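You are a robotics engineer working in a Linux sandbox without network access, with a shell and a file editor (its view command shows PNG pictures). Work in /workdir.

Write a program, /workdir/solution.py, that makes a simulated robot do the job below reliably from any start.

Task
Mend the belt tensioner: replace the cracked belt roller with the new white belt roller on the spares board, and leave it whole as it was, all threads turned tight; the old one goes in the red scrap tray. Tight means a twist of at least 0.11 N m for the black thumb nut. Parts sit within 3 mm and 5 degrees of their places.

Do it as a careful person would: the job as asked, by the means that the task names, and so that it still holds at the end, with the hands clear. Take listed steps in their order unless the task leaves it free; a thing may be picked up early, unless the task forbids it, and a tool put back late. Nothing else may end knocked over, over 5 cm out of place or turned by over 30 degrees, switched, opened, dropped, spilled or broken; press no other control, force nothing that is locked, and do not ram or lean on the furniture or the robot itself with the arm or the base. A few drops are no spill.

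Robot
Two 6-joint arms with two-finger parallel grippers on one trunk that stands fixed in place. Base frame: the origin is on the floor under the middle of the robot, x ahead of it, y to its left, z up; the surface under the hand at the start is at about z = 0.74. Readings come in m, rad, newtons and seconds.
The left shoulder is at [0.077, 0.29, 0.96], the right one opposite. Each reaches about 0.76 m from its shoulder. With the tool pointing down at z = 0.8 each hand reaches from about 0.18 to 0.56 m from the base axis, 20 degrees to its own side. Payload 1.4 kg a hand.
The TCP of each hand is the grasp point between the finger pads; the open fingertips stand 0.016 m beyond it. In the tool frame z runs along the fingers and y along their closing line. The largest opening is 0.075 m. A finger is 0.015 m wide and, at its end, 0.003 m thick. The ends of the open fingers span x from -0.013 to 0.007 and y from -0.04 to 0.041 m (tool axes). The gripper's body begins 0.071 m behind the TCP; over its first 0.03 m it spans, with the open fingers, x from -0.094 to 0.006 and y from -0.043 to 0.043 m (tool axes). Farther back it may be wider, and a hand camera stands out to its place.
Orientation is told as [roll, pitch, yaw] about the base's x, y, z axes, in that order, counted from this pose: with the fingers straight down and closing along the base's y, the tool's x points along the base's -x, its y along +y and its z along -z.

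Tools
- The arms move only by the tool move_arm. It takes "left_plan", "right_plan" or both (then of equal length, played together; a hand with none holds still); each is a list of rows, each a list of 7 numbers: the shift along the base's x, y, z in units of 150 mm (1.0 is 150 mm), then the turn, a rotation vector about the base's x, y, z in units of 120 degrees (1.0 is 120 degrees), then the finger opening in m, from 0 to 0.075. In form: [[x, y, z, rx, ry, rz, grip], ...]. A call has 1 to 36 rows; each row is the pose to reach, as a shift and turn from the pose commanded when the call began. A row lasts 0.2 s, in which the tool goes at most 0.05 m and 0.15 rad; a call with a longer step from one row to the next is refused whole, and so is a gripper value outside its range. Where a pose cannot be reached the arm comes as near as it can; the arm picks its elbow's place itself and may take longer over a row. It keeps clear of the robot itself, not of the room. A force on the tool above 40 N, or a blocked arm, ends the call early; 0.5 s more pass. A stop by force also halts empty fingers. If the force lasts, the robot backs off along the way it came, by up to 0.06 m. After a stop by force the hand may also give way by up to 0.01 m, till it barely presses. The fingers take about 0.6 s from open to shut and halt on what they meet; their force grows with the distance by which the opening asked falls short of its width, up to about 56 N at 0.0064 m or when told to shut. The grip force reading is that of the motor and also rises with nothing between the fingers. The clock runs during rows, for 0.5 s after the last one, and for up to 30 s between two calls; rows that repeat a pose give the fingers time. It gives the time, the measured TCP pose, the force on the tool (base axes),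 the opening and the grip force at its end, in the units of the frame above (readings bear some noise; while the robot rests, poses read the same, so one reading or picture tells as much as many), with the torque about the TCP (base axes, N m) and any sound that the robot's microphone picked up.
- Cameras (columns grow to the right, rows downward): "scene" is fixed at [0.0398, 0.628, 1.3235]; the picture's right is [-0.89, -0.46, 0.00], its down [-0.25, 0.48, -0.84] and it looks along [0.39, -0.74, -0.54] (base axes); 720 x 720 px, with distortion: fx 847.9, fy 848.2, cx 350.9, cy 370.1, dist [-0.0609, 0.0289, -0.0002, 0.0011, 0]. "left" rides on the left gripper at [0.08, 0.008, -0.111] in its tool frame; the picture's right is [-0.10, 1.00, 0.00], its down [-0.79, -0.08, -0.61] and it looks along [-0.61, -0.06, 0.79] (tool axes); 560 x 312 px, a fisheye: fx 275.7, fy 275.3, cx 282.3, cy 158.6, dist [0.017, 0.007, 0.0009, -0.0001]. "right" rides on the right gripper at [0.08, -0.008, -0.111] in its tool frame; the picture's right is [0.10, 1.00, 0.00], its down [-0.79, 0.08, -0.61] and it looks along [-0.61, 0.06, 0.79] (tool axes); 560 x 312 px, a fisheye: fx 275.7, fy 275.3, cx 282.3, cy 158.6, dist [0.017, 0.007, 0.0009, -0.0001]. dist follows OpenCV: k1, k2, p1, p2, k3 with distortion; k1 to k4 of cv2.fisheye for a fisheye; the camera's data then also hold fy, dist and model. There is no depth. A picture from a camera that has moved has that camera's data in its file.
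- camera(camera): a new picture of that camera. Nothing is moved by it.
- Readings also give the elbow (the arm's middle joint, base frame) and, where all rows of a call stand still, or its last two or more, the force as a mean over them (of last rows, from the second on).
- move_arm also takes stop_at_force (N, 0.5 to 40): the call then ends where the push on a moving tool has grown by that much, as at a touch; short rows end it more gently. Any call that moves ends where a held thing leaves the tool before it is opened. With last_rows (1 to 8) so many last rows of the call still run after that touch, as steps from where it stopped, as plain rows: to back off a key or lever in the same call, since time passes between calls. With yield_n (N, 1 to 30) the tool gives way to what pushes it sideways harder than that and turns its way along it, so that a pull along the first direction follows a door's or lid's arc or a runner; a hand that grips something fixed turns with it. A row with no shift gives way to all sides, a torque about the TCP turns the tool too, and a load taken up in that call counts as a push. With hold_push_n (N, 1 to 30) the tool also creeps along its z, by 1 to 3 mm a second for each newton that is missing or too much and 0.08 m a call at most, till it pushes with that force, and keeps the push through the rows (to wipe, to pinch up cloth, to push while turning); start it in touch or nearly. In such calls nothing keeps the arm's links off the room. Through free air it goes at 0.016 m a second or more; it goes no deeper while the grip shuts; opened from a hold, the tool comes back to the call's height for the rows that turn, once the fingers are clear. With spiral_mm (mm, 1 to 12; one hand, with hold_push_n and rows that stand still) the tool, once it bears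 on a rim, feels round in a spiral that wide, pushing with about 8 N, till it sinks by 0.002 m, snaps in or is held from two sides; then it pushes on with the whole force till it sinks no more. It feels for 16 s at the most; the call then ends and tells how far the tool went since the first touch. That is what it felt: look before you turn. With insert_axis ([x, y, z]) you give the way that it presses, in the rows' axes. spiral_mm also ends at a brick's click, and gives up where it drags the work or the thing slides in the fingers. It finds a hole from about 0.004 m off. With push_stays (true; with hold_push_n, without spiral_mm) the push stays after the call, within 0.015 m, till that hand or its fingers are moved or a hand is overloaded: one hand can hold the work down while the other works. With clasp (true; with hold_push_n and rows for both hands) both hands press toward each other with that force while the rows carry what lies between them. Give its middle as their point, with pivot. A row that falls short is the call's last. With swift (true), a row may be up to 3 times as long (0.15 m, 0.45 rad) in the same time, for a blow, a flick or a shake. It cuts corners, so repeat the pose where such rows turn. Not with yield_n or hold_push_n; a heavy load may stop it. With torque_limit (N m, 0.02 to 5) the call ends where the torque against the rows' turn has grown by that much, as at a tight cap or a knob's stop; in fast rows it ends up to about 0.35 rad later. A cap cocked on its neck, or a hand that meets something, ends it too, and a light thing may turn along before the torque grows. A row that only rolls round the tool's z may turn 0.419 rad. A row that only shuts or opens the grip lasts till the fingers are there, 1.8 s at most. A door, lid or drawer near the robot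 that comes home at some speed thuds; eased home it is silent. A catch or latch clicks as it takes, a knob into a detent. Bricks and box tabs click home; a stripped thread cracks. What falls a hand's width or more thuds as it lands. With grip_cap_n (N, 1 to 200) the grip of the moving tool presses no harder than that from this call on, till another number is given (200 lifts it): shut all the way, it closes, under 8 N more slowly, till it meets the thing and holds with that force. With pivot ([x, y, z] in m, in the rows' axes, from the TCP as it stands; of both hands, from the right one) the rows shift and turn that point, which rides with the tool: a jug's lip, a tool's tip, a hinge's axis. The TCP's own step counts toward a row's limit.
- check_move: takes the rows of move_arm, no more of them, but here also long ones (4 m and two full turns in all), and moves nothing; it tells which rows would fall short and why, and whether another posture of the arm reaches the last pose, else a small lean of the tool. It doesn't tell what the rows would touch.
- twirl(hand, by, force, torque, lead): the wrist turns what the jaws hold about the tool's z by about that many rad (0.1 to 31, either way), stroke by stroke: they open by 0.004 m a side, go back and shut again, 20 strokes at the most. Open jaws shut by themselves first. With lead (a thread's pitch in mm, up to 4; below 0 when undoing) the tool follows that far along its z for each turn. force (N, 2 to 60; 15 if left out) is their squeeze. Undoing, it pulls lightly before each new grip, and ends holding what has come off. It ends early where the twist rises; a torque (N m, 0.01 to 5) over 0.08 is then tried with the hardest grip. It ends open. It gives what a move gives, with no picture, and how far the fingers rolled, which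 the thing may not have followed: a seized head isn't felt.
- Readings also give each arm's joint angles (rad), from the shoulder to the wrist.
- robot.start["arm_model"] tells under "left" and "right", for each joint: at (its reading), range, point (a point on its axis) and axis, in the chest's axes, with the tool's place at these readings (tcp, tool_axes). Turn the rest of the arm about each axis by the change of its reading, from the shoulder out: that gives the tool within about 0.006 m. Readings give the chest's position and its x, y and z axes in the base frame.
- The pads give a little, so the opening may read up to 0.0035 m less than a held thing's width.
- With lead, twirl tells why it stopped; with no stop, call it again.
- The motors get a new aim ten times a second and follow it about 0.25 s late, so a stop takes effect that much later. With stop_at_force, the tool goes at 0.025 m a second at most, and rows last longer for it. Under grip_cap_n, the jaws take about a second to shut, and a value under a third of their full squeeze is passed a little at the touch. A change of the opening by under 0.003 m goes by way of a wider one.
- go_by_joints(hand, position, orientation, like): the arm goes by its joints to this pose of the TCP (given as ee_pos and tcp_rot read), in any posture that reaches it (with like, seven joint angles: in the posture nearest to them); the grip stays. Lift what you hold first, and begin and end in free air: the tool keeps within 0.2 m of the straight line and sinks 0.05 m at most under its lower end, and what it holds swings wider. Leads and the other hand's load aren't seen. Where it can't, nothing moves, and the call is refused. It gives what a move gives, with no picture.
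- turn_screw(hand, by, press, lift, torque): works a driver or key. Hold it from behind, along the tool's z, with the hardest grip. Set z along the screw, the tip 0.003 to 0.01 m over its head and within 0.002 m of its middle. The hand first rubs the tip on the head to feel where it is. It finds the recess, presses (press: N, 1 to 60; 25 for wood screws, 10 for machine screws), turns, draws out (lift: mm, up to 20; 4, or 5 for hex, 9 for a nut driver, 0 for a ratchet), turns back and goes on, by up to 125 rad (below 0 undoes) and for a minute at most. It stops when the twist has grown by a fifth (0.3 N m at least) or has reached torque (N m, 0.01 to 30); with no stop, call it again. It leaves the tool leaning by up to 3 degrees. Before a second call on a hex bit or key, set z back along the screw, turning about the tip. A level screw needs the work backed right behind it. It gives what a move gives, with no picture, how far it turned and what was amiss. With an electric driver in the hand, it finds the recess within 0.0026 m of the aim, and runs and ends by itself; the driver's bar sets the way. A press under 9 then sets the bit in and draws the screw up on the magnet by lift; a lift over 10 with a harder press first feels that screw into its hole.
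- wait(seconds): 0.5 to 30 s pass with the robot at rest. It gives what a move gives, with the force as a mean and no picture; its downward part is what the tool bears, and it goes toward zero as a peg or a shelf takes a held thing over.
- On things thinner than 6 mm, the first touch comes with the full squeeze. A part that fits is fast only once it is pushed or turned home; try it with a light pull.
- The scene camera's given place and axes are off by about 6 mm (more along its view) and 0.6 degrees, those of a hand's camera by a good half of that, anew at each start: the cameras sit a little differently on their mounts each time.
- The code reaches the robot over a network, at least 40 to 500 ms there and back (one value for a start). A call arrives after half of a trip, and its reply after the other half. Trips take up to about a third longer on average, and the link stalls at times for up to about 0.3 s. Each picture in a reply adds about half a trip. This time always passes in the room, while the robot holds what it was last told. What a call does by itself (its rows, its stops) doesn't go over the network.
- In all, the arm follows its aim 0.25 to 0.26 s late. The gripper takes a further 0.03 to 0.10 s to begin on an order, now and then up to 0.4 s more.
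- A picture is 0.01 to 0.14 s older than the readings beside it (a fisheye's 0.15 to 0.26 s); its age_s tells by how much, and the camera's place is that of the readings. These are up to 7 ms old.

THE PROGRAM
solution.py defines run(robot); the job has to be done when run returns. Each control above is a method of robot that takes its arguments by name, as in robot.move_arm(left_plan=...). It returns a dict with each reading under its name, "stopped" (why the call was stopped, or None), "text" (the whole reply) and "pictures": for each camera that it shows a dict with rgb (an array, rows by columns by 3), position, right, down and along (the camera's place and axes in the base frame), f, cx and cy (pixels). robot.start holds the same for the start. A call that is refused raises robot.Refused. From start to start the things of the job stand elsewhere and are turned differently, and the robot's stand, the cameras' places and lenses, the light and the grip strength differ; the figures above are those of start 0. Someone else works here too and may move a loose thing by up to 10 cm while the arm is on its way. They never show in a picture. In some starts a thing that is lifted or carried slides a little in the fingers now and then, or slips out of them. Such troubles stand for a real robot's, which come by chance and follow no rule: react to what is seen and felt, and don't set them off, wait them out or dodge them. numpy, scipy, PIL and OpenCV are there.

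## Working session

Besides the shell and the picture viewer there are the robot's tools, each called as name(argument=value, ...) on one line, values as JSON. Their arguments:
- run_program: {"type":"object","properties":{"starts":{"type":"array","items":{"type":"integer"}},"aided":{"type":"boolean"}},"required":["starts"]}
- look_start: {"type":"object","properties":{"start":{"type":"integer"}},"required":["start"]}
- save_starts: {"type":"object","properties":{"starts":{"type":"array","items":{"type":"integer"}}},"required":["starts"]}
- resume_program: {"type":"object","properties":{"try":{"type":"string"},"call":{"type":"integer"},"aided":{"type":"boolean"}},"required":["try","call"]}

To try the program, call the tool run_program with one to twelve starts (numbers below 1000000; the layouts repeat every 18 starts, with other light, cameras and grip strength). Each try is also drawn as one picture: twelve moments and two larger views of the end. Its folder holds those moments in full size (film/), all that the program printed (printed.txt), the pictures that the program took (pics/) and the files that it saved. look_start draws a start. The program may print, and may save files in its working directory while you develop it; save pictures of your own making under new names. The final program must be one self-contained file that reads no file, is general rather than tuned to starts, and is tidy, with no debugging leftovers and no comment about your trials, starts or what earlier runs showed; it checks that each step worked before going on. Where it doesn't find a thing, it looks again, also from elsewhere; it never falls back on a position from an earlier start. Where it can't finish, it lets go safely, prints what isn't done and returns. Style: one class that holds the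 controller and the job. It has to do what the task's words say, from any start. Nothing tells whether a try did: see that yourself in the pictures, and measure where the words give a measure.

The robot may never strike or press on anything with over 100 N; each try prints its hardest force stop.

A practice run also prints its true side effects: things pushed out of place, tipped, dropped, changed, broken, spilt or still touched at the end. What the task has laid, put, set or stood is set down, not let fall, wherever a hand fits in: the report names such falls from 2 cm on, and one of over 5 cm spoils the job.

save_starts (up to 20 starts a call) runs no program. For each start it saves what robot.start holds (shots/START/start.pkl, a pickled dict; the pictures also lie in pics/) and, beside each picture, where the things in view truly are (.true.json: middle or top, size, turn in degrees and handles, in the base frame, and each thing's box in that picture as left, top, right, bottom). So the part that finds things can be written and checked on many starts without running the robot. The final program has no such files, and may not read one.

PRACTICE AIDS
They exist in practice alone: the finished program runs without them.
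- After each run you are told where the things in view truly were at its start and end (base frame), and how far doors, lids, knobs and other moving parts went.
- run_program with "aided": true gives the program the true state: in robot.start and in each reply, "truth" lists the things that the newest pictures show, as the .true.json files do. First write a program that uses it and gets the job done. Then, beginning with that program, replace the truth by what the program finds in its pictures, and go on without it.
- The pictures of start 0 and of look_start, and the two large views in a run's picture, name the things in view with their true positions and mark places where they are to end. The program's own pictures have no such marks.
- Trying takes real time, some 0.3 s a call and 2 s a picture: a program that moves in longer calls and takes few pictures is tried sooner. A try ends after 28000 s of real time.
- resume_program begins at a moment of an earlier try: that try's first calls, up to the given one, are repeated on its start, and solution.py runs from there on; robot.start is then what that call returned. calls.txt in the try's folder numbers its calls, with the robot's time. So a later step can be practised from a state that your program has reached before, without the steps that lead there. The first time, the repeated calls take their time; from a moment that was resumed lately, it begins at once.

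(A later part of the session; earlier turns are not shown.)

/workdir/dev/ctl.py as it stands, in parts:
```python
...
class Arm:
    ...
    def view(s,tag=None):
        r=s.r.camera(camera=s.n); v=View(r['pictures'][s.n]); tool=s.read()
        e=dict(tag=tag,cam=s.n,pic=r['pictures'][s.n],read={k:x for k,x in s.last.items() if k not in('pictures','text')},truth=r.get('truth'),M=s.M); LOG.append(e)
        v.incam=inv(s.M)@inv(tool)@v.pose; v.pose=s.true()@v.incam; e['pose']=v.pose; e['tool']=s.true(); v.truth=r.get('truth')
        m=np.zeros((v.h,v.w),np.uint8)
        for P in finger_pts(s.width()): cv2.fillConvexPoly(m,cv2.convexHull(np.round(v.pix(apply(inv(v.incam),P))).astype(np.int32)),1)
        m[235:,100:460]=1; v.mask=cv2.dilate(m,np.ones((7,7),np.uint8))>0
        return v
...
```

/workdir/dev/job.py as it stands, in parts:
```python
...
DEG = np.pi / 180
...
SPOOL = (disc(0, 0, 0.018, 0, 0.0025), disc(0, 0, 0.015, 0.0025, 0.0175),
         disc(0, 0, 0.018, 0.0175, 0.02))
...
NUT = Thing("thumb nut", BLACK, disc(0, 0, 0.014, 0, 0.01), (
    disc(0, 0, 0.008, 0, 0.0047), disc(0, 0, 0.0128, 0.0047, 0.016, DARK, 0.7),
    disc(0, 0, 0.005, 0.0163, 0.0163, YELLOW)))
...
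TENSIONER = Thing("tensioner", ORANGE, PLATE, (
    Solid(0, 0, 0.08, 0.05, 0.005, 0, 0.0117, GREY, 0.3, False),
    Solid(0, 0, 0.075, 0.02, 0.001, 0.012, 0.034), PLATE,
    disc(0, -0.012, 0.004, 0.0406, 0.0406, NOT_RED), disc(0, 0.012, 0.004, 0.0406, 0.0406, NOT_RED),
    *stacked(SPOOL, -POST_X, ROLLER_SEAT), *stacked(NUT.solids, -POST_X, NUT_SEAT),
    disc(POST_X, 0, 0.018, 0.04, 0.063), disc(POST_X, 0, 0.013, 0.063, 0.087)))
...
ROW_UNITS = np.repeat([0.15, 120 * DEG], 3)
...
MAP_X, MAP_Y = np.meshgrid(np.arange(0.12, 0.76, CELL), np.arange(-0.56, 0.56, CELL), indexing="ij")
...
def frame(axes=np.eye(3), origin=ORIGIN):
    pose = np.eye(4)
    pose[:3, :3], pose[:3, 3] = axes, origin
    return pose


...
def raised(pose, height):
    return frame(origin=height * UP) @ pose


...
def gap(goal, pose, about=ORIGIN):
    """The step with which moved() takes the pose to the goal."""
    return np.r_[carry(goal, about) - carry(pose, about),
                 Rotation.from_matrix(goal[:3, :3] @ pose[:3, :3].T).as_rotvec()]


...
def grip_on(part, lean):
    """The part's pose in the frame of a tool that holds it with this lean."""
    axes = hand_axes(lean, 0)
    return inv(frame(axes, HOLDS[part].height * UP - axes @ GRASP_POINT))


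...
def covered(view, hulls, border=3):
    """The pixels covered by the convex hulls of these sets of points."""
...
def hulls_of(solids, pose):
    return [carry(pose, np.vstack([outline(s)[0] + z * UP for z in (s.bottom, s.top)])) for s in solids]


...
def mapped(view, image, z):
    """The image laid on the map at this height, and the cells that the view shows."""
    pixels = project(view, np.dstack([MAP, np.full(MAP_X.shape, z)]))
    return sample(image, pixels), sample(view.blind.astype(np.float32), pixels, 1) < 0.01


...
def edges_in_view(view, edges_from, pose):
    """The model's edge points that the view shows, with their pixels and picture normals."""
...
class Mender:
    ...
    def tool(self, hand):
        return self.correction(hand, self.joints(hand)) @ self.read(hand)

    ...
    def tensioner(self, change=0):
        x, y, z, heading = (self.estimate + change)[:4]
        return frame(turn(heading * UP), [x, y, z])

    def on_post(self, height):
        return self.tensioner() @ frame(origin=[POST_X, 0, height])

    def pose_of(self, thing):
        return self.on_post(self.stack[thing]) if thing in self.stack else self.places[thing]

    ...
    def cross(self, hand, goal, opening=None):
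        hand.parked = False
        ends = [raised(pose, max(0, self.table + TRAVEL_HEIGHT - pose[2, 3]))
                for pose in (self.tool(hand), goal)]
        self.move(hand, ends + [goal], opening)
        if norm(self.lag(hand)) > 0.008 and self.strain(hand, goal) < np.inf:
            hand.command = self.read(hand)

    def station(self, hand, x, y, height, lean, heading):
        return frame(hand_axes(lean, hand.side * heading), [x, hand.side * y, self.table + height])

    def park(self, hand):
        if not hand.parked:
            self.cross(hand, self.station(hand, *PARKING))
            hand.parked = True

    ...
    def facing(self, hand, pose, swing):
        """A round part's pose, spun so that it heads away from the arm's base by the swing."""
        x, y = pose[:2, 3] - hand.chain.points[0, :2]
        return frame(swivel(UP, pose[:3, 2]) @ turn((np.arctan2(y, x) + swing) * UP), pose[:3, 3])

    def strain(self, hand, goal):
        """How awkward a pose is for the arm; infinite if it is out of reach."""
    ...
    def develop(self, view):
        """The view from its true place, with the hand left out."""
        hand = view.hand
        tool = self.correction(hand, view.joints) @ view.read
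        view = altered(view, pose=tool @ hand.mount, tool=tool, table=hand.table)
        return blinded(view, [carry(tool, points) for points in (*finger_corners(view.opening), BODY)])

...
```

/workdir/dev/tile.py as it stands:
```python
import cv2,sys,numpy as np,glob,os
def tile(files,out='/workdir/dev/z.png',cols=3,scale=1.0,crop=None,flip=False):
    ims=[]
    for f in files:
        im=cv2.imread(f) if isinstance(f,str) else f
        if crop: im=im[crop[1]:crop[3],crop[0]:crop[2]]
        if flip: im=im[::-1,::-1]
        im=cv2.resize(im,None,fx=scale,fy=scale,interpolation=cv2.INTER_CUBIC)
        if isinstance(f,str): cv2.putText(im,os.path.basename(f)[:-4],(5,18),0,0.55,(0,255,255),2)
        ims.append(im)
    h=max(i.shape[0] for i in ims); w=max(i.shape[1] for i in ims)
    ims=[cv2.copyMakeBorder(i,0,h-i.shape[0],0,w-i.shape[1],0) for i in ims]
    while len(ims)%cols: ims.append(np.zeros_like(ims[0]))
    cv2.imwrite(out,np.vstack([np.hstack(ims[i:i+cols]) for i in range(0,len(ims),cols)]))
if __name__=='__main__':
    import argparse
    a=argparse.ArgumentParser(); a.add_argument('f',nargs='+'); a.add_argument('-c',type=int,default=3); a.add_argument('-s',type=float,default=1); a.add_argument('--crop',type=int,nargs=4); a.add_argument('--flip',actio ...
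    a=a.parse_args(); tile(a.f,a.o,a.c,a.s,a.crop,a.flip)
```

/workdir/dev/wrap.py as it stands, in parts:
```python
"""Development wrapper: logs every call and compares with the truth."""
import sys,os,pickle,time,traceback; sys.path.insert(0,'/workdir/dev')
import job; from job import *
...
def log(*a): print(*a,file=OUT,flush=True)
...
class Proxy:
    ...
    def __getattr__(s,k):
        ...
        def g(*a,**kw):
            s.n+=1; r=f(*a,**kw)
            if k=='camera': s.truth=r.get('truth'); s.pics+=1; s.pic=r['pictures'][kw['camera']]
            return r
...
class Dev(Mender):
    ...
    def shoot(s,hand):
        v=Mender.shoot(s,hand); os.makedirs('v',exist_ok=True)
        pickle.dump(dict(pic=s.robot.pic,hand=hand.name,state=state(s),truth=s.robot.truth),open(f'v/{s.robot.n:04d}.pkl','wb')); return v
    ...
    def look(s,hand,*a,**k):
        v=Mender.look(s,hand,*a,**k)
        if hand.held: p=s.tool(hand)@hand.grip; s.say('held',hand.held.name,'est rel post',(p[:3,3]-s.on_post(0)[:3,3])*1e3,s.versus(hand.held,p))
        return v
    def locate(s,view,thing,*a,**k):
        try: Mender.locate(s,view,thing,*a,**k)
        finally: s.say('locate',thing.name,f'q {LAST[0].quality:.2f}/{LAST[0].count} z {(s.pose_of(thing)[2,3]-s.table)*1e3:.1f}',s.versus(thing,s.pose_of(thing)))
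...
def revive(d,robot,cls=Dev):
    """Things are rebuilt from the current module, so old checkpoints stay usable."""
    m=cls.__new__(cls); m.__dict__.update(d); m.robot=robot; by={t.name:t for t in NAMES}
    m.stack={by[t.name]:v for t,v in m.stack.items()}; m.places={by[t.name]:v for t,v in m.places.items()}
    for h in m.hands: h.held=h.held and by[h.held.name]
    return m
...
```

run_program(starts=[0,6,8], aided=true)

```text
start 0: the program ran to its end; ended at 102 s after 53 calls; force stops 0; side effects: none; picture: runs/013_start0/film.png
truly, at the start (base frame, m): tensioner base middle [0.386, -0.038, 0.776], turned -85.0 degrees; white belt roller middle [0.382, 0.0, 0.793], turned -85.0 degrees; white belt roller middle [0.495, -0.037, 0.75], turned -144.0 degrees; black thumb nut middle [0.382, 0.0, 0.812], turned -85.0 degrees; black thumb nut middle [0.389, -0.076, 0.812], turned -85.0 degrees; cracked belt roller middle [0.389, -0.076, 0.793], turned -85.0 degrees; red scrap tray top [0.434, 0.172, 0.744], turned 75.0 degrees; spares board middle [0.424, -0.258, 0.747], turned -105.0 degrees; red scrap tray middle [0.434, 0.172, 0.755], turned -105.0 degrees; belt tensioner leaflet middle [0.705, -0.039, 0.873], turned -88.0 degrees
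truly, at the end (base frame, m): tensioner base middle [0.386, -0.038, 0.776], turned -85.0 degrees; white belt roller middle [0.382, 0.0, 0.793], turned -85.0 degrees; white belt roller middle [0.534, -0.115, 0.75], turned -172.0 degrees; black thumb nut middle [0.382, 0.0, 0.812], turned -85.0 degrees; black thumb nut middle [0.389, -0.076, 0.812], turned -85.0 degrees; cracked belt roller middle [0.389, -0.076, 0.793], turned -85.0 degrees; red scrap tray top [0.434, 0.172, 0.744], turned 75.0 degrees; spares board middle [0.424, -0.258, 0.747], turned -105.0 degrees; belt tensioner leaflet middle [0.705, -0.039, 0.873], turned -88.0 degrees; red scrap tray middle [0.434, 0.172, 0.755], turned -105.0 degrees; orange t-shirt middle [0.603, 0.492, 0.788], its own corners (two of the hem, then the upper outer ends) [[0.697, 0.501, 0.748], [0.593, 0.473, 0.746], [0.684, 0.621, 0.756], [0.672, 0.433, 0.745]], the middle of its top edge [0.493, 0.525, 0.748], 12% lying open

start 6: the program ran to its end; ended at 86 s after 47 calls; force stops 0; side effects: none; picture: runs/013_start6/film.png
truly, at the start (base frame, m): tensioner base middle [0.354, -0.097, 0.776], turned -63.0 degrees; white belt roller middle [0.337, -0.063, 0.793], turned -63.0 degrees; white belt roller middle [0.428, -0.302, 0.756], turned 134.0 degrees; black thumb nut middle [0.337, -0.063, 0.812], turned -63.0 degrees; black thumb nut middle [0.371, -0.131, 0.812], turned -63.0 degrees; cracked belt roller middle [0.371, -0.131, 0.793], turned -63.0 degrees; red scrap tray top [0.394, 0.118, 0.744], turned 89.0 degrees; red scrap tray middle [0.394, 0.118, 0.755], turned -91.0 degrees; spares board middle [0.365, -0.293, 0.747], turned -89.0 degrees; belt tensioner leaflet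 middle [0.648, -0.174, 0.873], turned -77.0 degrees
truly, at the end (base frame, m): tensioner base middle [0.354, -0.097, 0.776], turned -63.0 degrees; white belt roller middle [0.253, -0.177, 0.75], turned 129.0 degrees; black thumb nut middle [0.371, -0.131, 0.812], turned -63.0 degrees; cracked belt roller middle [0.371, -0.131, 0.793], turned -63.0 degrees; red scrap tray top [0.394, 0.118, 0.744], turned 89.0 degrees; spares board middle [0.365, -0.293, 0.747], turned -89.0 degrees; red scrap tray middle [0.394, 0.118, 0.755], turned -91.0 degrees; orange t-shirt middle [0.553, 0.442, 0.788], its own corners (two of the hem, then the upper outer ends) [[0.647, 0.451, 0.748], [0.543, 0.423, 0.746], [0.634, 0.571, 0.756], [0.622, 0.383, 0.745]], the middle of its top edge [0.443, 0.475, 0.748], 12% lying open; belt tensioner leaflet middle [0.648, -0.174, 0.873], turned -77.0 degrees

start 8: the program ran to its end; ended at 100 s after 49 calls; force stops 0; side effects: none; picture: runs/013_start8/film.png
truly, at the start (base frame, m): tensioner base middle [0.27, 0.06, 0.776], turned -82.0 degrees; white belt roller middle [0.265, 0.097, 0.793], turned -82.0 degrees; white belt roller middle [0.343, -0.147, 0.759], turned 167.0 degrees; black thumb nut middle [0.265, 0.097, 0.812], turned -82.0 degrees; black thumb nut middle [0.275, 0.022, 0.812], turned -82.0 degrees; cracked belt roller middle [0.275, 0.022, 0.793], turned -82.0 degrees; red scrap tray top [0.402, 0.257, 0.744], turned 119.0 degrees; red scrap tray middle [0.402, 0.257, 0.755], turned -61.0 degrees; spares board middle [0.393, -0.154, 0.747], turned -108.0 degrees; belt tensioner leaflet middle [0.614, 0.06, 0.873], turned -94.0 degrees
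truly, at the end (base frame, m): tensioner base middle [0.27, 0.06, 0.776], turned -82.0 degrees; white belt roller middle [0.265, 0.097, 0.793], turned -82.0 degrees; white belt roller middle [0.257, -0.116, 0.75], turned 165.0 degrees; black thumb nut middle [0.265, 0.097, 0.812], turned -82.0 degrees; black thumb nut middle [0.275, 0.022, 0.812], turned -82.0 degrees; cracked belt roller middle [0.275, 0.022, 0.793], turned -82.0 degrees; red scrap tray top [0.402, 0.257, 0.744], turned 119.0 degrees; spares board middle [0.393, -0.154, 0.747], turned -108.0 degrees; red scrap tray middle [0.402, 0.257, 0.755], turned -61.0 degrees; belt tensioner leaflet middle [0.614, 0.06, 0.873], turned -94.0 degrees; orange t-shirt middle [0.553, 0.592, 0.788], its own corners (two of the hem, then the upper outer ends) [[0.647, 0.601, 0.748], [0.543, 0.573, 0.746], [0.634, 0.721, 0.756], [0.622, 0.533, 0.745]], the middle of its top edge [0.443, 0.625, 0.748], 12% lying open
```

```bash
cd /workdir; cut -c1-210 runs/013_start6/log.txt; for s in 0 8; do grep -E "STATE|locate|held|grip|END|!!!|plan" runs/013_start$s/log.txt | cut -c1-200; done
```

```text
   0      0 >>> survey [0. 0.]
   1      3  . r 12  at [ 240.6 -358.5  251.6] lag [ 2.3 -1.5  1.4] F [-4.1, -0.2, -1.6] Tz -0.06 w 74.7 0.1 
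   2      6  . l 10  at [231.3 158.7 241.6] lag [1.7 1.4 1.4] F [1.9, -2.2, 1.1] Tz 0.09 w 74.9 0.1 
   4      8  . l 9  at [262.2  49.2 232.9] lag [0.8 0.5 0.1] F [-5.6, 5.7, -3.3] Tz 0.05 w 74.9 0.1 
   6     12  . l 14  at [263.8 300.7 241.9] lag [-0.8 -0.8  1.1] F [-0.6, -1.3, -2.3] Tz 0.08 w 74.9 0.1 
   8     14  . l 12  at [332.9 208.8 240.4] lag [ 49.5 -68.8   2.5] F [-7.1, 2.3, -2.6] Tz -0.08 w 74.9 0.2  left hand out of reach, approached as far as the arm can: row 6 (row 6: joint 4 at its end (1 is at t
  10     17  . l 12  at [171.1 189.9 220.3] lag [ 49.7 -69.1   2.8] F [0.1, 1.1, 1.5] Tz -0.04 w 74.9 0.0 
  12     20  . l 14  at [189.9 428.1 251.7] lag [ 53.6 -68.    1.4] F [-3.8, -2.8, -3.3] Tz 0.09 w 74.9 0.0 
  13     23  . r 12  at [ 231.3 -159.2  243.5] lag [ 1.7 -0.8 -0.5] F [-4.4, -2.9, -2.7] Tz 0.06 w 74.7 0.1 
  15     26  . r 9  at [261.9 -47.  232.6] lag [ 1.1 -2.7  0.4] F [-5.4, -4.2, -2.6] Tz -0.04 w 74.7 0.0 
  17     29  . r 14  at [ 264.3 -299.1  242.3] lag [-1.3 -0.8  0.7] F [-0.6, 0.1, -0.4] Tz -0.07 w 74.7 0.0 
  19     31  . r 12  at [ 332.7 -211.1  241.2] lag [49.7 71.2  1.7] F [-6.4, -2.5, -1.7] Tz 0.07 w 74.7 0.1  right hand out of reach, approached as far as the arm can: row 5 (row 5: joint 4 at its end (1 is at 
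  21     34  . r 12  at [ 170.2 -192.5  220.2] lag [50.6 71.7  2.9] F [0.3, -1.2, 1.3] Tz 0.06 w 74.7 0.0 
  22     34  fix True q 0.99/244 tool [12.  -2.   3.6 -0.2 -4.2 -0.3] base [29.7 -4.4  2.1 -0.2]
  22     34  fix True q 1.00/183 tool [ 2.4  1.8 -1.8  0.  -0.1 -1.2] base [-4.1 -0.6  0.5 -1.3]
  22     34  fix True q 0.97/178 tool [-1.5 -3.6  0.7 -0.3  0.  -0.8] base [-4.2 -3.2  0.  -0.4]
  22     34  fix True q 0.97/187 tool [ 3.4 -1.  -1.4 -0.3 -0.5 -0.4] base [ 0.3 -3.7  0.  -0.3]
  22     34  fix False q 0.00/0 tool [0. 0. 0. 0. 0. 0.] base [0. 0. 0. 0.]
  22     34  fix True q 0.99/210 tool [ 5.2  6.6  4.9  2.5 -1.9  1. ] base [-4.9 -2.6  1.  -0.7]
  22     34  fix True q 1.00/202 tool [ 1.5 -1.3 -2.1 -0.1  0.5 -0.2] base [-0.1  0.  -0.1  0. ]
  22     34  fix True q 0.96/165 tool [ 2.2  0.4  2.3  0.4 -0.1 -0.3] base [-0.4  1.9 -0.3 -0.1]
  22     34  fix True q 1.00/201 tool [ 3.   0.3 -0.2  0.2 -0.7 -0. ] base [-0.9  0.9  0.3 -0.1]
  22     34  fix True q 0.97/90 tool [-2.5  1.4 -2.5  0.2  0.3  0.2] base [-0.3  0.8 -0.5 -0. ]
  22     34  > inspect_post
  23     45   . r 14  at [-53.8 -72.1 121.8] lag [53.6 71.6  1.2] F [-4.4, -4.2, -0.7] Tz -0.08 w 74.7 0.0 
  24     45   fix True q 1.00/136 tool [ 2.2  0.2  0.5  0.2 -0.1 -0.1] base [0.4 0.3 0.1 0.1]
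  25     47   . r 8  at [  0.9   0.2 122.5] lag [-0.9 -0.1  0.1] F [-5.1, -3.9, -0.7] Tz 0.03 w 74.7 0.1 
  26     47   fix True q 0.85/216 tool [-2.3 -0.1  0.1 -0.   0.  -0.2] base [ 0.2 -0.3 -0.3  0.1]
  26     47  STATE {'cracked roller': 43.0, 'thumb nut': np.float64(63.5)} {} <[363.8 -92.8 742.7] 0> 297
  26     47 STATE {'cracked roller': 43.0, 'thumb nut': np.float64(63.5)} {'scrap tray': '<[405.1 128.5 737.5] 0>', 'spares board': '<[ 383.3 -288.3  743. ] 0>', 'white roller': '<[ 444.9 -306.7  744. ] 23>'} <
  26     47 > plan_strokes [left right] [<[ 0.1  0.  19.5] 5> <[ 1.2  0.  19.3] 10> <[ 2.2  0.  19.1] 15> <[ 3.3  0.  18.7] 20> <[ 4.3  0.  18.3] 25>]
  26     47 < plan_strokes [right <[ 0.1  0.  19.5] 5> -1.222 1.047]
  26     47 > plan_carry white roller <[ 381.1 -126.6  785.7] 0>
  26     47 < plan_carry [right <[ 3.4  0.  23.4] 15> 0.524]
  26     47 > approach right white roller <[ 3.4  0.  23.4] 15> 0.524
  27     60  . r 12  at [  85.1 -177.2  105.1] lag [ 1.2 -0.7 -2. ] F [0.4, -0.3, 1.5] Tz -0.03 w 55.7 0.1 
  28     60  fix True q 0.96/162 tool [ 0.3 -1.7  1.7  0.1 -0.2 -0.3] base [-0.5 -0.   0.5 -0. ]
  28     60  locate white roller q 0.95/66 z 3.1 err [ 1.  -0.1 -3.7] true rel post [  56.7 -171.1    6. ] tilt 24/24
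  29     63  . r 14  at [  73.6 -173.    46.6] lag [ 0.3  1.2 -2.6] F [-1.4, 0.4, 3.6] Tz -0.04 w 55.7 0.0 
  30     63  fix True q 0.78/144 tool [-0.3 -2.4  0.5 -0.  -0.   0.1] base [-0.1 -0.1 -0.2 -0. ]
  30     63  locate white roller q 0.97/67 z 7.5 err [ 0.7 -3.6  0.7] true rel post [  56.7 -171.1    6. ] tilt 24/24
  31     65  . r 5  at [  66.2 -173.5   35.9] lag [1.7 0.3 0.9] F [3.8, -0.4, -0.7] Tz 0.06 w 55.7 0.0 
  32     65  fix True q 0.80/135 tool [-0.2 -2.7  0.7  0.1 -0.3  0. ] base [ 0.   0.4 -0.2  0.1]
  32     65  locate white roller q 0.93/68 z 9.1 err [ 0.4 -6.1  2.3] true rel post [  56.7 -171.1    6. ] tilt 23/24
  33     67  . r 6  at [  61.6 -177.    25.6] lag [ 0.2  0.5 -0.4] F [4.3, -0.1, -0.2] Tz 0.06 w 55.7 0.1 
  34     67  fix True q 0.79/108 tool [ 0.7  1.2  0.6 -0.2  0.1  0.2] base [-0.2  0.   0.1 -0.2]
  34     67  locate white roller q 0.93/69 z 9.6 err [ 2.  -5.2  2.8] true rel post [  56.7 -171.1    6. ] tilt 23/24
  35     69 . r 1 {'grip_cap_n': 45} at [  62.2 -177.    26. ] lag [ 0.6  1.6 -0.2] F [2.0, 0.3, -0.3] Tz 0.08 w 35.0 50.0 
  35     69 > lift right
  36     71  . r 7  at [  70.9 -175.1   40.8] lag [-0.2  0.1  3.2] F [6.9, -0.2, -2.9] Tz -0.02 w 35.0 50.1 
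  37     71  grip q 0.78/49 [ 0.9 -0.1 -0.1 -0.  -0.6  0. ]
  37     71  fix True q 0.80/134 tool [ 0.  -1.9  0.1 -0.  -0.1 -0.1] base [-0.1  0.1 -0.   0.1]
  37     71  held white roller est rel post [  63.4 -177.8   24.5] err [ 2.2 -6.6  2.8] true rel post [  64.7 -171.1   21. ] tilt 22/23
  37     71 > set_aside right
  37     71  > free_spot right white roller <[ 4.4 -0.  24.3] 14>
  37     71  < free_spot <[ 260.  -180.   742.9] 0>
  38     76  . r 15  at [-121.7  -54.3  106.6] lag [2.2 1.1 1.1] F [4.0, 2.6, 0.1] Tz 0.07 w 35.0 50.5 
  39     76  grip q 0.74/48 [-0.1 -0.  -0.2 -0.3  0.8  0.1]
  39     76  fix False q 1.00/40 tool [0. 0. 0. 0. 0. 0.] base [0. 0. 0. 0.]
  39     76  held white roller est rel post [-122.8  -54.8   88.7] err [-0.4 -7.5  0.7] true rel post [-122.3  -47.1   88. ] tilt 1/1
  39     76  > put_down right <[ 260.  -180.   742.9] 0> -0.175
  40     80   . r 15  at [-120.   -52.4   38.5] lag [2.6 0.2 0.1] F [1.2, 0.6, 0.1] Tz 0.09 w 35.0 49.7 
  41     80   grip q 0.78/48 [ 0.  -0.  -0.2 -0.   0.1  0. ]
  41     80   fix False q 1.00/30 tool [0. 0. 0. 0. 0. 0.] base [0. 0. 0. 0.]
  41     80   held white roller est rel post [-121.   -53.    20.8] err [-1.7 -6.6 -0.2] true rel post [-119.3  -46.1   21. ] tilt 1/0
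  42     81   . r 6  at [-118.8  -52.1   33.9] lag [  1.9  -0.9 -11.3] F [0.5, -0.7, 2.9] Tz 0.04 w 35.0 49.9  right hand out of reach, approached as far as the arm can: row 2 (row 2: the arm would meet the rob
  43     82   . r 5 {'hold_push_n': 3} at [-118.6  -52.2   33.1] lag [  1.7  -0.8 -10.5] F [-0.1, 0.4, 3.3] Tz 0.0 w 35.0 50.0  right hand out of reach, approached as far as the arm can: row 2 (row 2: the arm w
  44     83   . r 6 {'stop_at_force': 0.5} at [-118.6  -52.    32.7] lag [0. 0. 0.] F [-0.9, 1.7, -0.3] Tz -0.02 w 35.0 50.2 stopped in row 2 (right hand): the force on the tool changed by as muc
  45     84   . r 1  at [-119.   -52.5   31.9] lag [0.4 0.5 0.8] F [4.3, 2.7, -2.5] Tz 0.02 w 55.7 0.0 
  46     86   . r 7  at [-118.9  -51.9   66.1] lag [-0.2 -0.5  0.6] F [-1.0, -0.6, -3.7] Tz 0.05 w 55.7 0.1 
  47     86   fix True q 1.00/82 tool [ 2.5  5.2  1.6 -0.1  0.   0.3] base [ 0.8  0.4 -0.1  0.1]
  47     86   locate white roller q 0.91/67 z 1.5 err [ 0.6 -1.2  1.5] true rel post [-118.3  -46.1    0. ] tilt 0/0
  47     86 END real 109 cpu 20
  26     46  STATE {'cracked roller': 43.0, 'thumb nut': np.float64(63.5)} {} <[371.4 -40.  738.6] 0> 274
  26     46 STATE {'cracked roller': 43.0, 'thumb nut': np.float64(63.5)} {'scrap tray': '<[428.4 172.8 737.3] 0>', 'spares board': '<[ 417.4 -252.9  741.5] 0>', 'white roller': '<[488.7 -36.5 739.7] 
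  26     46 > plan_strokes [left right] [<[ 0.1  0.  19.5] 5> <[ 1.2  0.  19.3] 10> <[ 2.2  0.  19.1] 15> <[ 3.3  0.  18.7] 20> <[ 4.3  0.  18.3] 25>]
  26     46 < plan_strokes [right <[ 0.1  0.  19.5] 5> -1.047 1.222]
  26     46 > plan_carry white roller <[374.2 -77.9 781.6] 0>
  26     46 < plan_carry [right <[ 3.4  0.  23.4] 15> 0.524]
  28     59  locate white roller q 1.00/66 z 2.0 err [ 1.1 -1.   2. ] true rel post [105.7  38.9   0. ] tilt 0/0
  30     63  locate white roller q 0.98/68 z 2.4 err [ 2.5 -1.6  2.4] true rel post [105.7  38.9   0. ] tilt 0/0
  32     65  locate white roller q 0.95/68 z 2.3 err [ 3.1 -1.8  2.3] true rel post [105.7  38.9   0. ] tilt 0/0
  34     67  locate white roller q 0.85/70 z 2.5 err [ 4.  -1.3  2.5] true rel post [105.7  38.9   0. ] tilt 0/0
  35     69 . r 1 {'grip_cap_n': 45} at [111.5  34.6  17.7] lag [ 0.2 -1.5 -2.1] F [0.5, 0.3, 3.6] Tz 0.01 w 34.7 42.0 
  37     71  grip q 0.78/45 [-0.4 -0.1 -0.1  0.1  0.6 -0. ]
  37     71  held white roller est rel post [110.8  32.4  16.6] err [ 3.6 -3.5  4.6] true rel post [106.7  37.9  12. ] tilt 1/0
  39     76  grip q 0.71/45 [-0.2 -0.2 -0.1 -0.1 -0.6  0. ]
  39     76  held white roller est rel post [-137.6  -56.7   90.9] err [ 1.3 -1.3  0.9] true rel post [-138.3  -57.1   90. ] tilt 1/1
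  41     80  grip q 0.75/45 [ 0.2 -0.   0.1 -0.1  1.1  0. ]
  41     80  held white roller est rel post [-116.8   39.    91.9] err [ 0.3 -1.  -0.1] true rel post [-117.3   38.9   92. ] tilt 1/1
  43     85  grip q 0.76/46 [ 0.2 -0.1 -0.   0.1 -0.  -0. ]
  43     85  held white roller est rel post [-117.9  175.3   88.9] err [-0.6 -1.9  0.9] true rel post [-119.3  175.9   88. ] tilt 0/2
  45     90  grip q 0.73/46 [-0.   0.1 -0.   0.2 -0.3 -0.1]
  45     90  held white roller est rel post [143.9 -40.6  95. ] err [-0.3 -0.6  1. ] true rel post [144.7 -38.1  94. ] tilt 1/2
  47     95   grip q 0.76/46 [ 0.  -0.   0.   0.1 -0.  -0. ]
  47     95   held white roller est rel post [145.5 -40.6  17.7] err [ 0.4 -0.5 -0.3] true rel post [145.7 -38.1  18. ] tilt 1/2
  53    102   locate white roller q 0.97/68 z 0.1 err [1.  0.1 0.1] true rel post [144.7 -39.1   0. ] tilt 0/0
  53    102 END real 139 cpu 25
  27     52  STATE {'thumb nut': np.float64(63.5)} {} <[259.1  58.5 738.6] 0> 278
  27     52 STATE {'thumb nut': np.float64(63.5)} {'scrap tray': '<[391.1 254.2 736.6] 0>', 'spares board': '<[ 381.8 -147.7  744.6] 0>', 'white roller': '<[ 330.6 -158.1  740.3] 0>'} <[259.1  58.5 73
  27     52 > plan_strokes [left right] [<[ 0.1  0.  19.5] 5> <[ 1.2  0.  19.3] 10> <[ 2.2  0.  19.1] 15> <[ 3.3  0.  18.7] 20> <[ 4.3  0.  18.3] 25>]
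  27     52 < plan_strokes [left <[ 0.1  0.  19.5] 5> -1.047 1.222]
  27     52 > plan_carry white roller <[264.6  20.9 781.6] 0>
  27     52 < plan_carry [right <[ 2.   0.  23.7] 10> -0.175]
  30     73  locate white roller q 0.94/66 z 6.4 err [ 1.2 -0.9 -2.6] true rel post [  67.7 -169.4    9. ] tilt 0/0
  32     77  locate white roller q 0.90/67 z 9.5 err [-0.5 -2.7  0.5] true rel post [  67.7 -169.4    9. ] tilt 0/0
  34     79  locate white roller q 0.76/67 z 10.4 err [-1.1 -3.5  1.4] true rel post [  67.7 -169.4    9. ] tilt 0/0
  36     81  locate white roller q 0.77/67 z 10.2 err [-1.4 -3.4  1.2] true rel post [  67.7 -169.4    9. ] tilt 0/0
  37     83 . r 1 {'grip_cap_n': 45} at [  66.8 -173.3   27.7] lag [-1.6  0.7 -1.9] F [1.0, -0.9, 2.8] Tz 0.05 w 35.1 50.1 
  39     85  grip q 0.76/48 [ 0.  -0.4  0.1 -0.1  0.2  0. ]
  39     85  held white roller est rel post [  67.1 -173.5   26.4] err [-0.9 -3.3  0.4] true rel post [  67.7 -170.4   26. ] tilt 0/0
  41     89  grip q 0.70/48 [-0.  -0.1  0.  -0.  -0.   0. ]
  41     89  held white roller est rel post [ -23.4 -140.8   92.3] err [-0.4 -2.5  0.3] true rel post [ -23.3 -138.4   92. ] tilt 0/0
  43     94   grip q 0.72/48 [ 0.  0. -0. -0.  0.  0.]
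  43     94   held white roller est rel post [ -21.8 -137.6   19.1] err [-0.1 -0.1  1.1] true rel post [ -22.3 -137.4   18. ] tilt 0/0
  49    100   locate white roller q 0.82/66 z -0.1 err [ 1.2 -0.3 -0.1] true rel post [ -18.3 -138.4    0. ] tilt 0/0
  49    100 END real 124 cpu 22
```

```bash
cd /workdir; cat > dev/off.py <<'E'
"""Offline look at logged shots."""
import sys,os,pickle,glob; sys.path.insert(0,'/workdir/dev')
cwd=os.getcwd(); os.chdir('/tmp'); import wrap; os.chdir(cwd)
from wrap import *
from tile import tile
def load(path):
    d=pickle.load(open(path,'rb'))
    R=SimpleNamespace(camera=lambda camera:{'pictures':{camera:d['pic']}},truth=d['truth'],n=0)
    m=revive(d['state'],R,Mender); hand=[h for h in m.hands if h.name==d['hand']][0]
    return m,hand,m.shoot(hand),d['truth']
def canvas(view,scale=2,gain=1):
    im=np.clip(view.rgb*gain,0,255).astype(np.uint8)[:,:,::-1].copy()
    im=cv2.resize(im,None,fx=scale,fy=scale,interpolation=cv2.INTER_CUBIC)
    c,_=cv2.findContours(cv2.resize(view.blind.astype(np.uint8),None,fx=scale,fy=scale,interpolation=cv2.INTER_NEAREST),cv2.RETR_LIST,cv2.CHAIN_APPROX_SIMPLE); cv2.drawContours(im,c,-1,(255,0,255),1)
    return im
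def draw(im,view,thing,pose,col=(0,255,0),scale=2):
    e,uv,n=edges_in_view(view,partial(solid_edges,thing.solids),pose)
    for p in uv: cv2.circle(im,tuple(np.round(((p+.5)*scale-.5)*16).astype(int)),14,col,-1,cv2.LINE_AA,4)
    return im
def show(paths,cols=2,gain=1,scale=2,out='/workdir/dev/z.png',crop=None,final=1):
    ims=[]
    for p in paths:
        m,h,shot,tr=load(p)
        if h.mount is None: im=canvas(shot,scale,gain)
        else:
            v=m.look(h); im=canvas(v,scale,gain); draw(im,v,TENSIONER,m.tensioner(),(0,255,0) if v.fixed else (0,0,255),scale)
            for t in {**m.places,**m.stack}:
                if t is not h.held:
                    try: m.locate(v,t)
                    except Setback: pass
                    draw(im,v,t,m.pose_of(t),(0,255,255),scale)
            if h.held: draw(im,v,h.held,v.tool@h.grip,(255,255,0),scale)
        if crop: im=im[crop[1]*scale:crop[3]*scale,crop[0]*scale:crop[2]*scale].copy()
        cv2.putText(im,p.split('/')[-3]+'/'+p[-8:-4],(5,18),0,0.55,(0,255,255),2); ims.append(im)
    tile(ims,out,cols,final)
if __name__=='__main__':
    import argparse
    a=argparse.ArgumentParser(); a.add_argument('f',nargs='+'); a.add_argument('-c',type=int,default=2); a.add_argument('-g',type=float,default=1); a.add_argument('-s',type=int,default=2); a.add_argument('-z',type=float,default=1); a.add_argument('--crop',type=int,nargs=4)
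    a=a.parse_args(); P=[]
    for f in a.f:
        r,ns=f.split(':'); P+=[f'/workdir/runs/{r.split("/")[0]:0>3}_start{r.split("/")[1]}/v/{int(n):04d}.pkl' for n in ns.split(',')]
    show(P,a.c,a.g,a.s,crop=a.crop,final=a.z)
E
python3 dev/off.py 13/6:30,34 13/8:27 13/0:39 -z 0.8; python3 - <<'E'
import pickle
for f in ['runs/013_start6/v/0009.pkl','runs/013_start6/v/0047.pkl']:
    d=pickle.load(open(f,'rb')); print([l for l in d['state']['reading']['text'].split('\n') if 'reach' in l])
E
grep -h "out of reach" runs/013*/log.txt | wc -l
```

```text
['left hand out of reach, approached as far as the arm can: row 6 (row 6: joint 4 at its end (1 is at the shoulder); short by 0.029 m and 0.035 rad)']
10Traceback (most recent call last):
  File "<stdin>", line 3, in <module>
ModuleNotFoundError: No module named 'job'
```

View /workdir/dev/z.png

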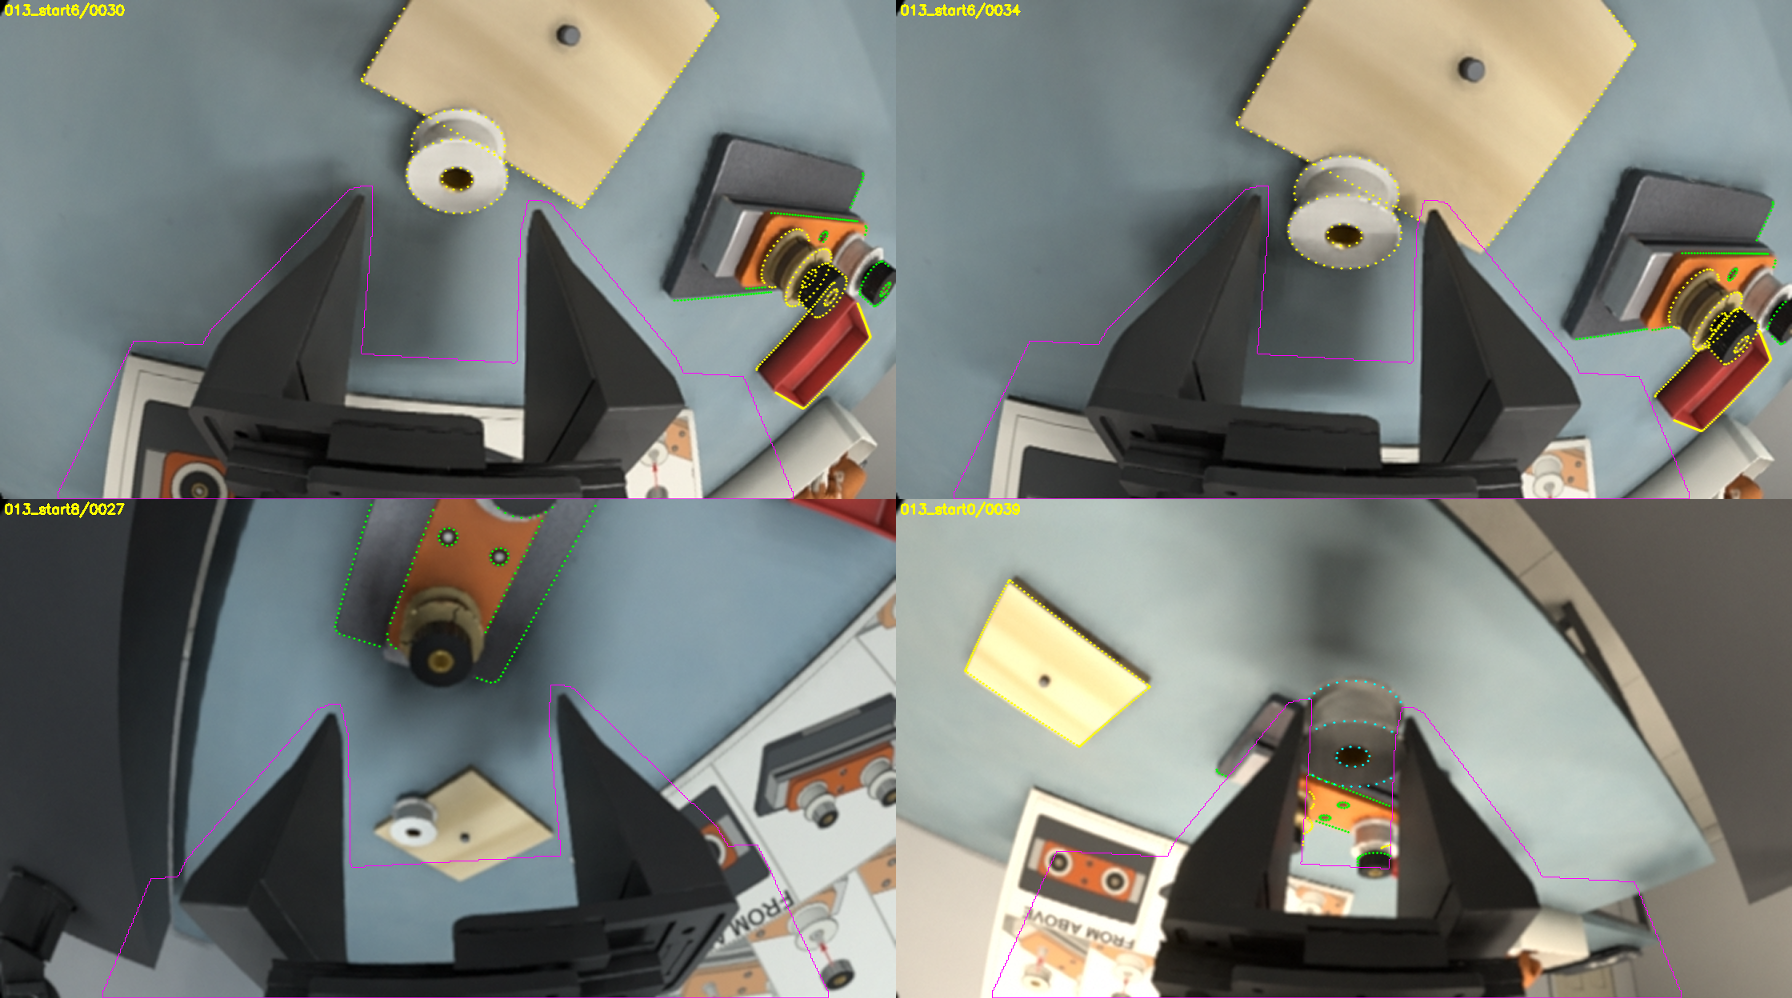

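```bash
cd /workdir; cat > solution.py <<'E'
import sys; sys.path.insert(0,'/workdir/dev')
from wrap import *
def run(robot):
    m=Mender(robot); K=int(os.getcwd().split('start')[-1]); h=m.hands[K%2]; rng=np.random.default_rng(K); D=[]
    m.park(m.hands[1-K%2]); m.cross(h,m.station(h,.33,.15,.13,.2,0))
    while len(D)<350:
        p=frame(origin=[rng.uniform(.18,.36),h.side*rng.uniform(-.2,.42),.74+rng.choice([0,0,.064,.11])])
        tool=m.facing(h,p,rng.uniform(-1.6,1.6))@inv(grip_on(NUT,rng.uniform(0,40)*DEG))
        if m.strain(h,tool)==np.inf: continue
        rows=[[*(gap(T,h.command)/ROW_UNITS).tolist(),.04] for T in (raised(tool,.87-tool[2,3]),tool)]
        r=robot.check_move(**{h.name+'_plan':rows}); D.append((tool,{k:v for k,v in r.items()}))
    pickle.dump((D,h.chain),open('D.pkl','wb'))
E
cat > /tmp/a.py <<'E'
import sys; sys.path.insert(0,'/workdir/dev')
from off import *
np.set_printoptions(precision=2)
for s in (0,6,8):
  out=[]
  for f in sorted(glob.glob(f'/workdir/runs/013_start{s}/v/*.pkl')):
    m,h,shot,tr=load(f)
    if h.mount is None: continue
    v=m.develop(shot); rgb,shown=mapped(v,v.rgb,.74); mid=(MAP_X>.2)&(MAP_X<.55)&(abs(MAP_Y)<.4)
    out.append(int(np.median(rgb[shown&mid],0)[1]))
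  print(s,h.table,out)
m,h,shot,tr=load('/workdir/runs/013_start8/v/0027.pkl'); v=m.look(h)
def tint(v,mask):
    r,g,b=np.log((v.rgb[mask]+8)/(v.table+8)).T; return np.percentile(np.c_[r-g,b-g,g],[10,50,90],axis=0).T.round(2).tolist()
print('old',tint(v,covered(v,hulls_of(SPOOL[1:2],m.on_post(.043)),0)&~covered(v,hulls_of(NUT.solids,m.on_post(.064)),1)))
m,h,shot,tr=load('/workdir/runs/013_start0/v/0039.pkl'); v=m.look(h)
for r,c in((60,280),(90,280),(100,260),(60,100),(150,450)):
    k=np.zeros(v.blind.shape,bool); k[r-5:r+5,c-5:c+5]=1; print((r,c),tint(v,k))
k=np.zeros(v.blind.shape,bool); k[145:155,270:300]=1; print('white held',tint(v,k))
E
python3 /tmp/a.py
```

```text
0 [173.53 178.09 169.15] [184, 194, 183, 160, 144, 107, 120, 196, 178, 147, 169, 145, 148]
6 [148.82 161.69 163.02] [177, 154, 164, 135, 121, 117, 135, 156, 145, 159]
8 [118.7  127.88 132.  ] [135, 144, 120, 119, 134, 119, 121, 139, 134, 124]
old [[0.22, 0.24, 0.3], [-0.44, -0.39, -0.37], [-0.98, -0.59, -0.36]]
(60, 280) [[-0.04, -0.03, -0.02], [-0.01, 0.01, 0.02], [-0.7, -0.68, -0.66]]
(90, 280) [[-0.02, -0.01, 0.0], [-0.01, 0.0, 0.01], [-0.76, -0.73, -0.68]]
(100, 260) [[-0.03, -0.02, -0.01], [-0.01, 0.0, 0.01], [-0.52, -0.42, -0.37]]
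(60, 100) [[-0.05, -0.04, -0.03], [0.01, 0.02, 0.02], [-0.18, -0.05, 0.03]]
(150, 450) [[-0.04, -0.04, -0.03], [0.01, 0.01, 0.02], [0.07, 0.08, 0.09]]
white held [[0.09, 0.09, 0.11], [-0.08, -0.07, -0.06], [-0.81, -0.63, -0.58]]
```

run_program(starts=[0,1], aided=true)

```text
start 0: the program ran to its end; ended at 31 s after 352 calls; force stops 0; side effects: none; picture: runs/014_start0/film.png
truly, at the start (base frame, m): tensioner base middle [0.386, -0.038, 0.776], turned -85.0 degrees; white belt roller middle [0.382, 0.0, 0.793], turned -85.0 degrees; white belt roller middle [0.495, -0.037, 0.75], turned -144.0 degrees; black thumb nut middle [0.382, 0.0, 0.812], turned -85.0 degrees; black thumb nut middle [0.389, -0.076, 0.812], turned -85.0 degrees; cracked belt roller middle [0.389, -0.076, 0.793], turned -85.0 degrees; red scrap tray top [0.434, 0.172, 0.744], turned 75.0 degrees; spares board middle [0.424, -0.258, 0.747], turned -105.0 degrees; red scrap tray middle [0.434, 0.172, 0.755], turned -105.0 degrees; belt tensioner leaflet middle [0.705, -0.039, 0.873], turned -88.0 degrees
truly, at the end (base frame, m): tensioner base middle [0.386, -0.038, 0.776], turned -85.0 degrees; white belt roller middle [0.382, 0.0, 0.793], turned -85.0 degrees; white belt roller middle [0.495, -0.037, 0.75], turned -144.0 degrees; black thumb nut middle [0.382, 0.0, 0.812], turned -85.0 degrees; black thumb nut middle [0.389, -0.076, 0.812], turned -85.0 degrees; cracked belt roller middle [0.389, -0.076, 0.793], turned -85.0 degrees; red scrap tray top [0.434, 0.172, 0.744], turned 75.0 degrees; red scrap tray middle [0.434, 0.172, 0.755], turned -105.0 degrees; spares board middle [0.424, -0.258, 0.747], turned -105.0 degrees; belt tensioner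 leaflet middle [0.705, -0.039, 0.873], turned -88.0 degrees; orange t-shirt middle [0.603, 0.492, 0.788], its own corners (two of the hem, then the upper outer ends) [[0.697, 0.501, 0.748], [0.593, 0.473, 0.746], [0.684, 0.621, 0.756], [0.672, 0.433, 0.745]], the middle of its top edge [0.493, 0.525, 0.748], 12% lying open

start 1: the program ran to its end; ended at 58 s after 352 calls; force stops 0; side effects: none; picture: runs/014_start1/film.png
truly, at the start (base frame, m): tensioner base middle [0.343, -0.093, 0.776], turned -80.0 degrees; white belt roller middle [0.336, -0.055, 0.793], turned -80.0 degrees; white belt roller middle [0.327, -0.386, 0.75], turned 12.0 degrees; black thumb nut middle [0.336, -0.055, 0.812], turned -80.0 degrees; black thumb nut middle [0.35, -0.13, 0.812], turned -80.0 degrees; cracked belt roller middle [0.35, -0.13, 0.793], turned -80.0 degrees; red scrap tray top [0.311, 0.115, 0.744], turned 101.0 degrees; spares board middle [0.335, -0.262, 0.747], turned -90.0 degrees; red scrap tray middle [0.311, 0.115, 0.755], turned -79.0 degrees; belt tensioner leaflet middle [0.622, -0.059, 0.873], turned -84.0 degrees
truly, at the end (base frame, m): tensioner base middle [0.343, -0.093, 0.776], turned -80.0 degrees; white belt roller middle [0.336, -0.055, 0.793], turned -80.0 degrees; white belt roller middle [0.327, -0.386, 0.75], turned 12.0 degrees; black thumb nut middle [0.336, -0.055, 0.812], turned -80.0 degrees; black thumb nut middle [0.35, -0.13, 0.812], turned -80.0 degrees; cracked belt roller middle [0.35, -0.13, 0.793], turned -80.0 degrees; red scrap tray top [0.311, 0.115, 0.744], turned 101.0 degrees; spares board middle [0.335, -0.262, 0.747], turned -90.0 degrees; red scrap tray middle [0.311, 0.115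, 0.755], turned -79.0 degrees; belt tensioner leaflet middle [0.622, -0.059, 0.873], turned -84.0 degrees; orange t-shirt middle [0.553, 0.442, 0.788], its own corners (two of the hem, then the upper outer ends) [[0.647, 0.451, 0.748], [0.543, 0.423, 0.746], [0.634, 0.571, 0.756], [0.622, 0.383, 0.745]], the middle of its top edge [0.443, 0.475, 0.748], 12% lying open
```

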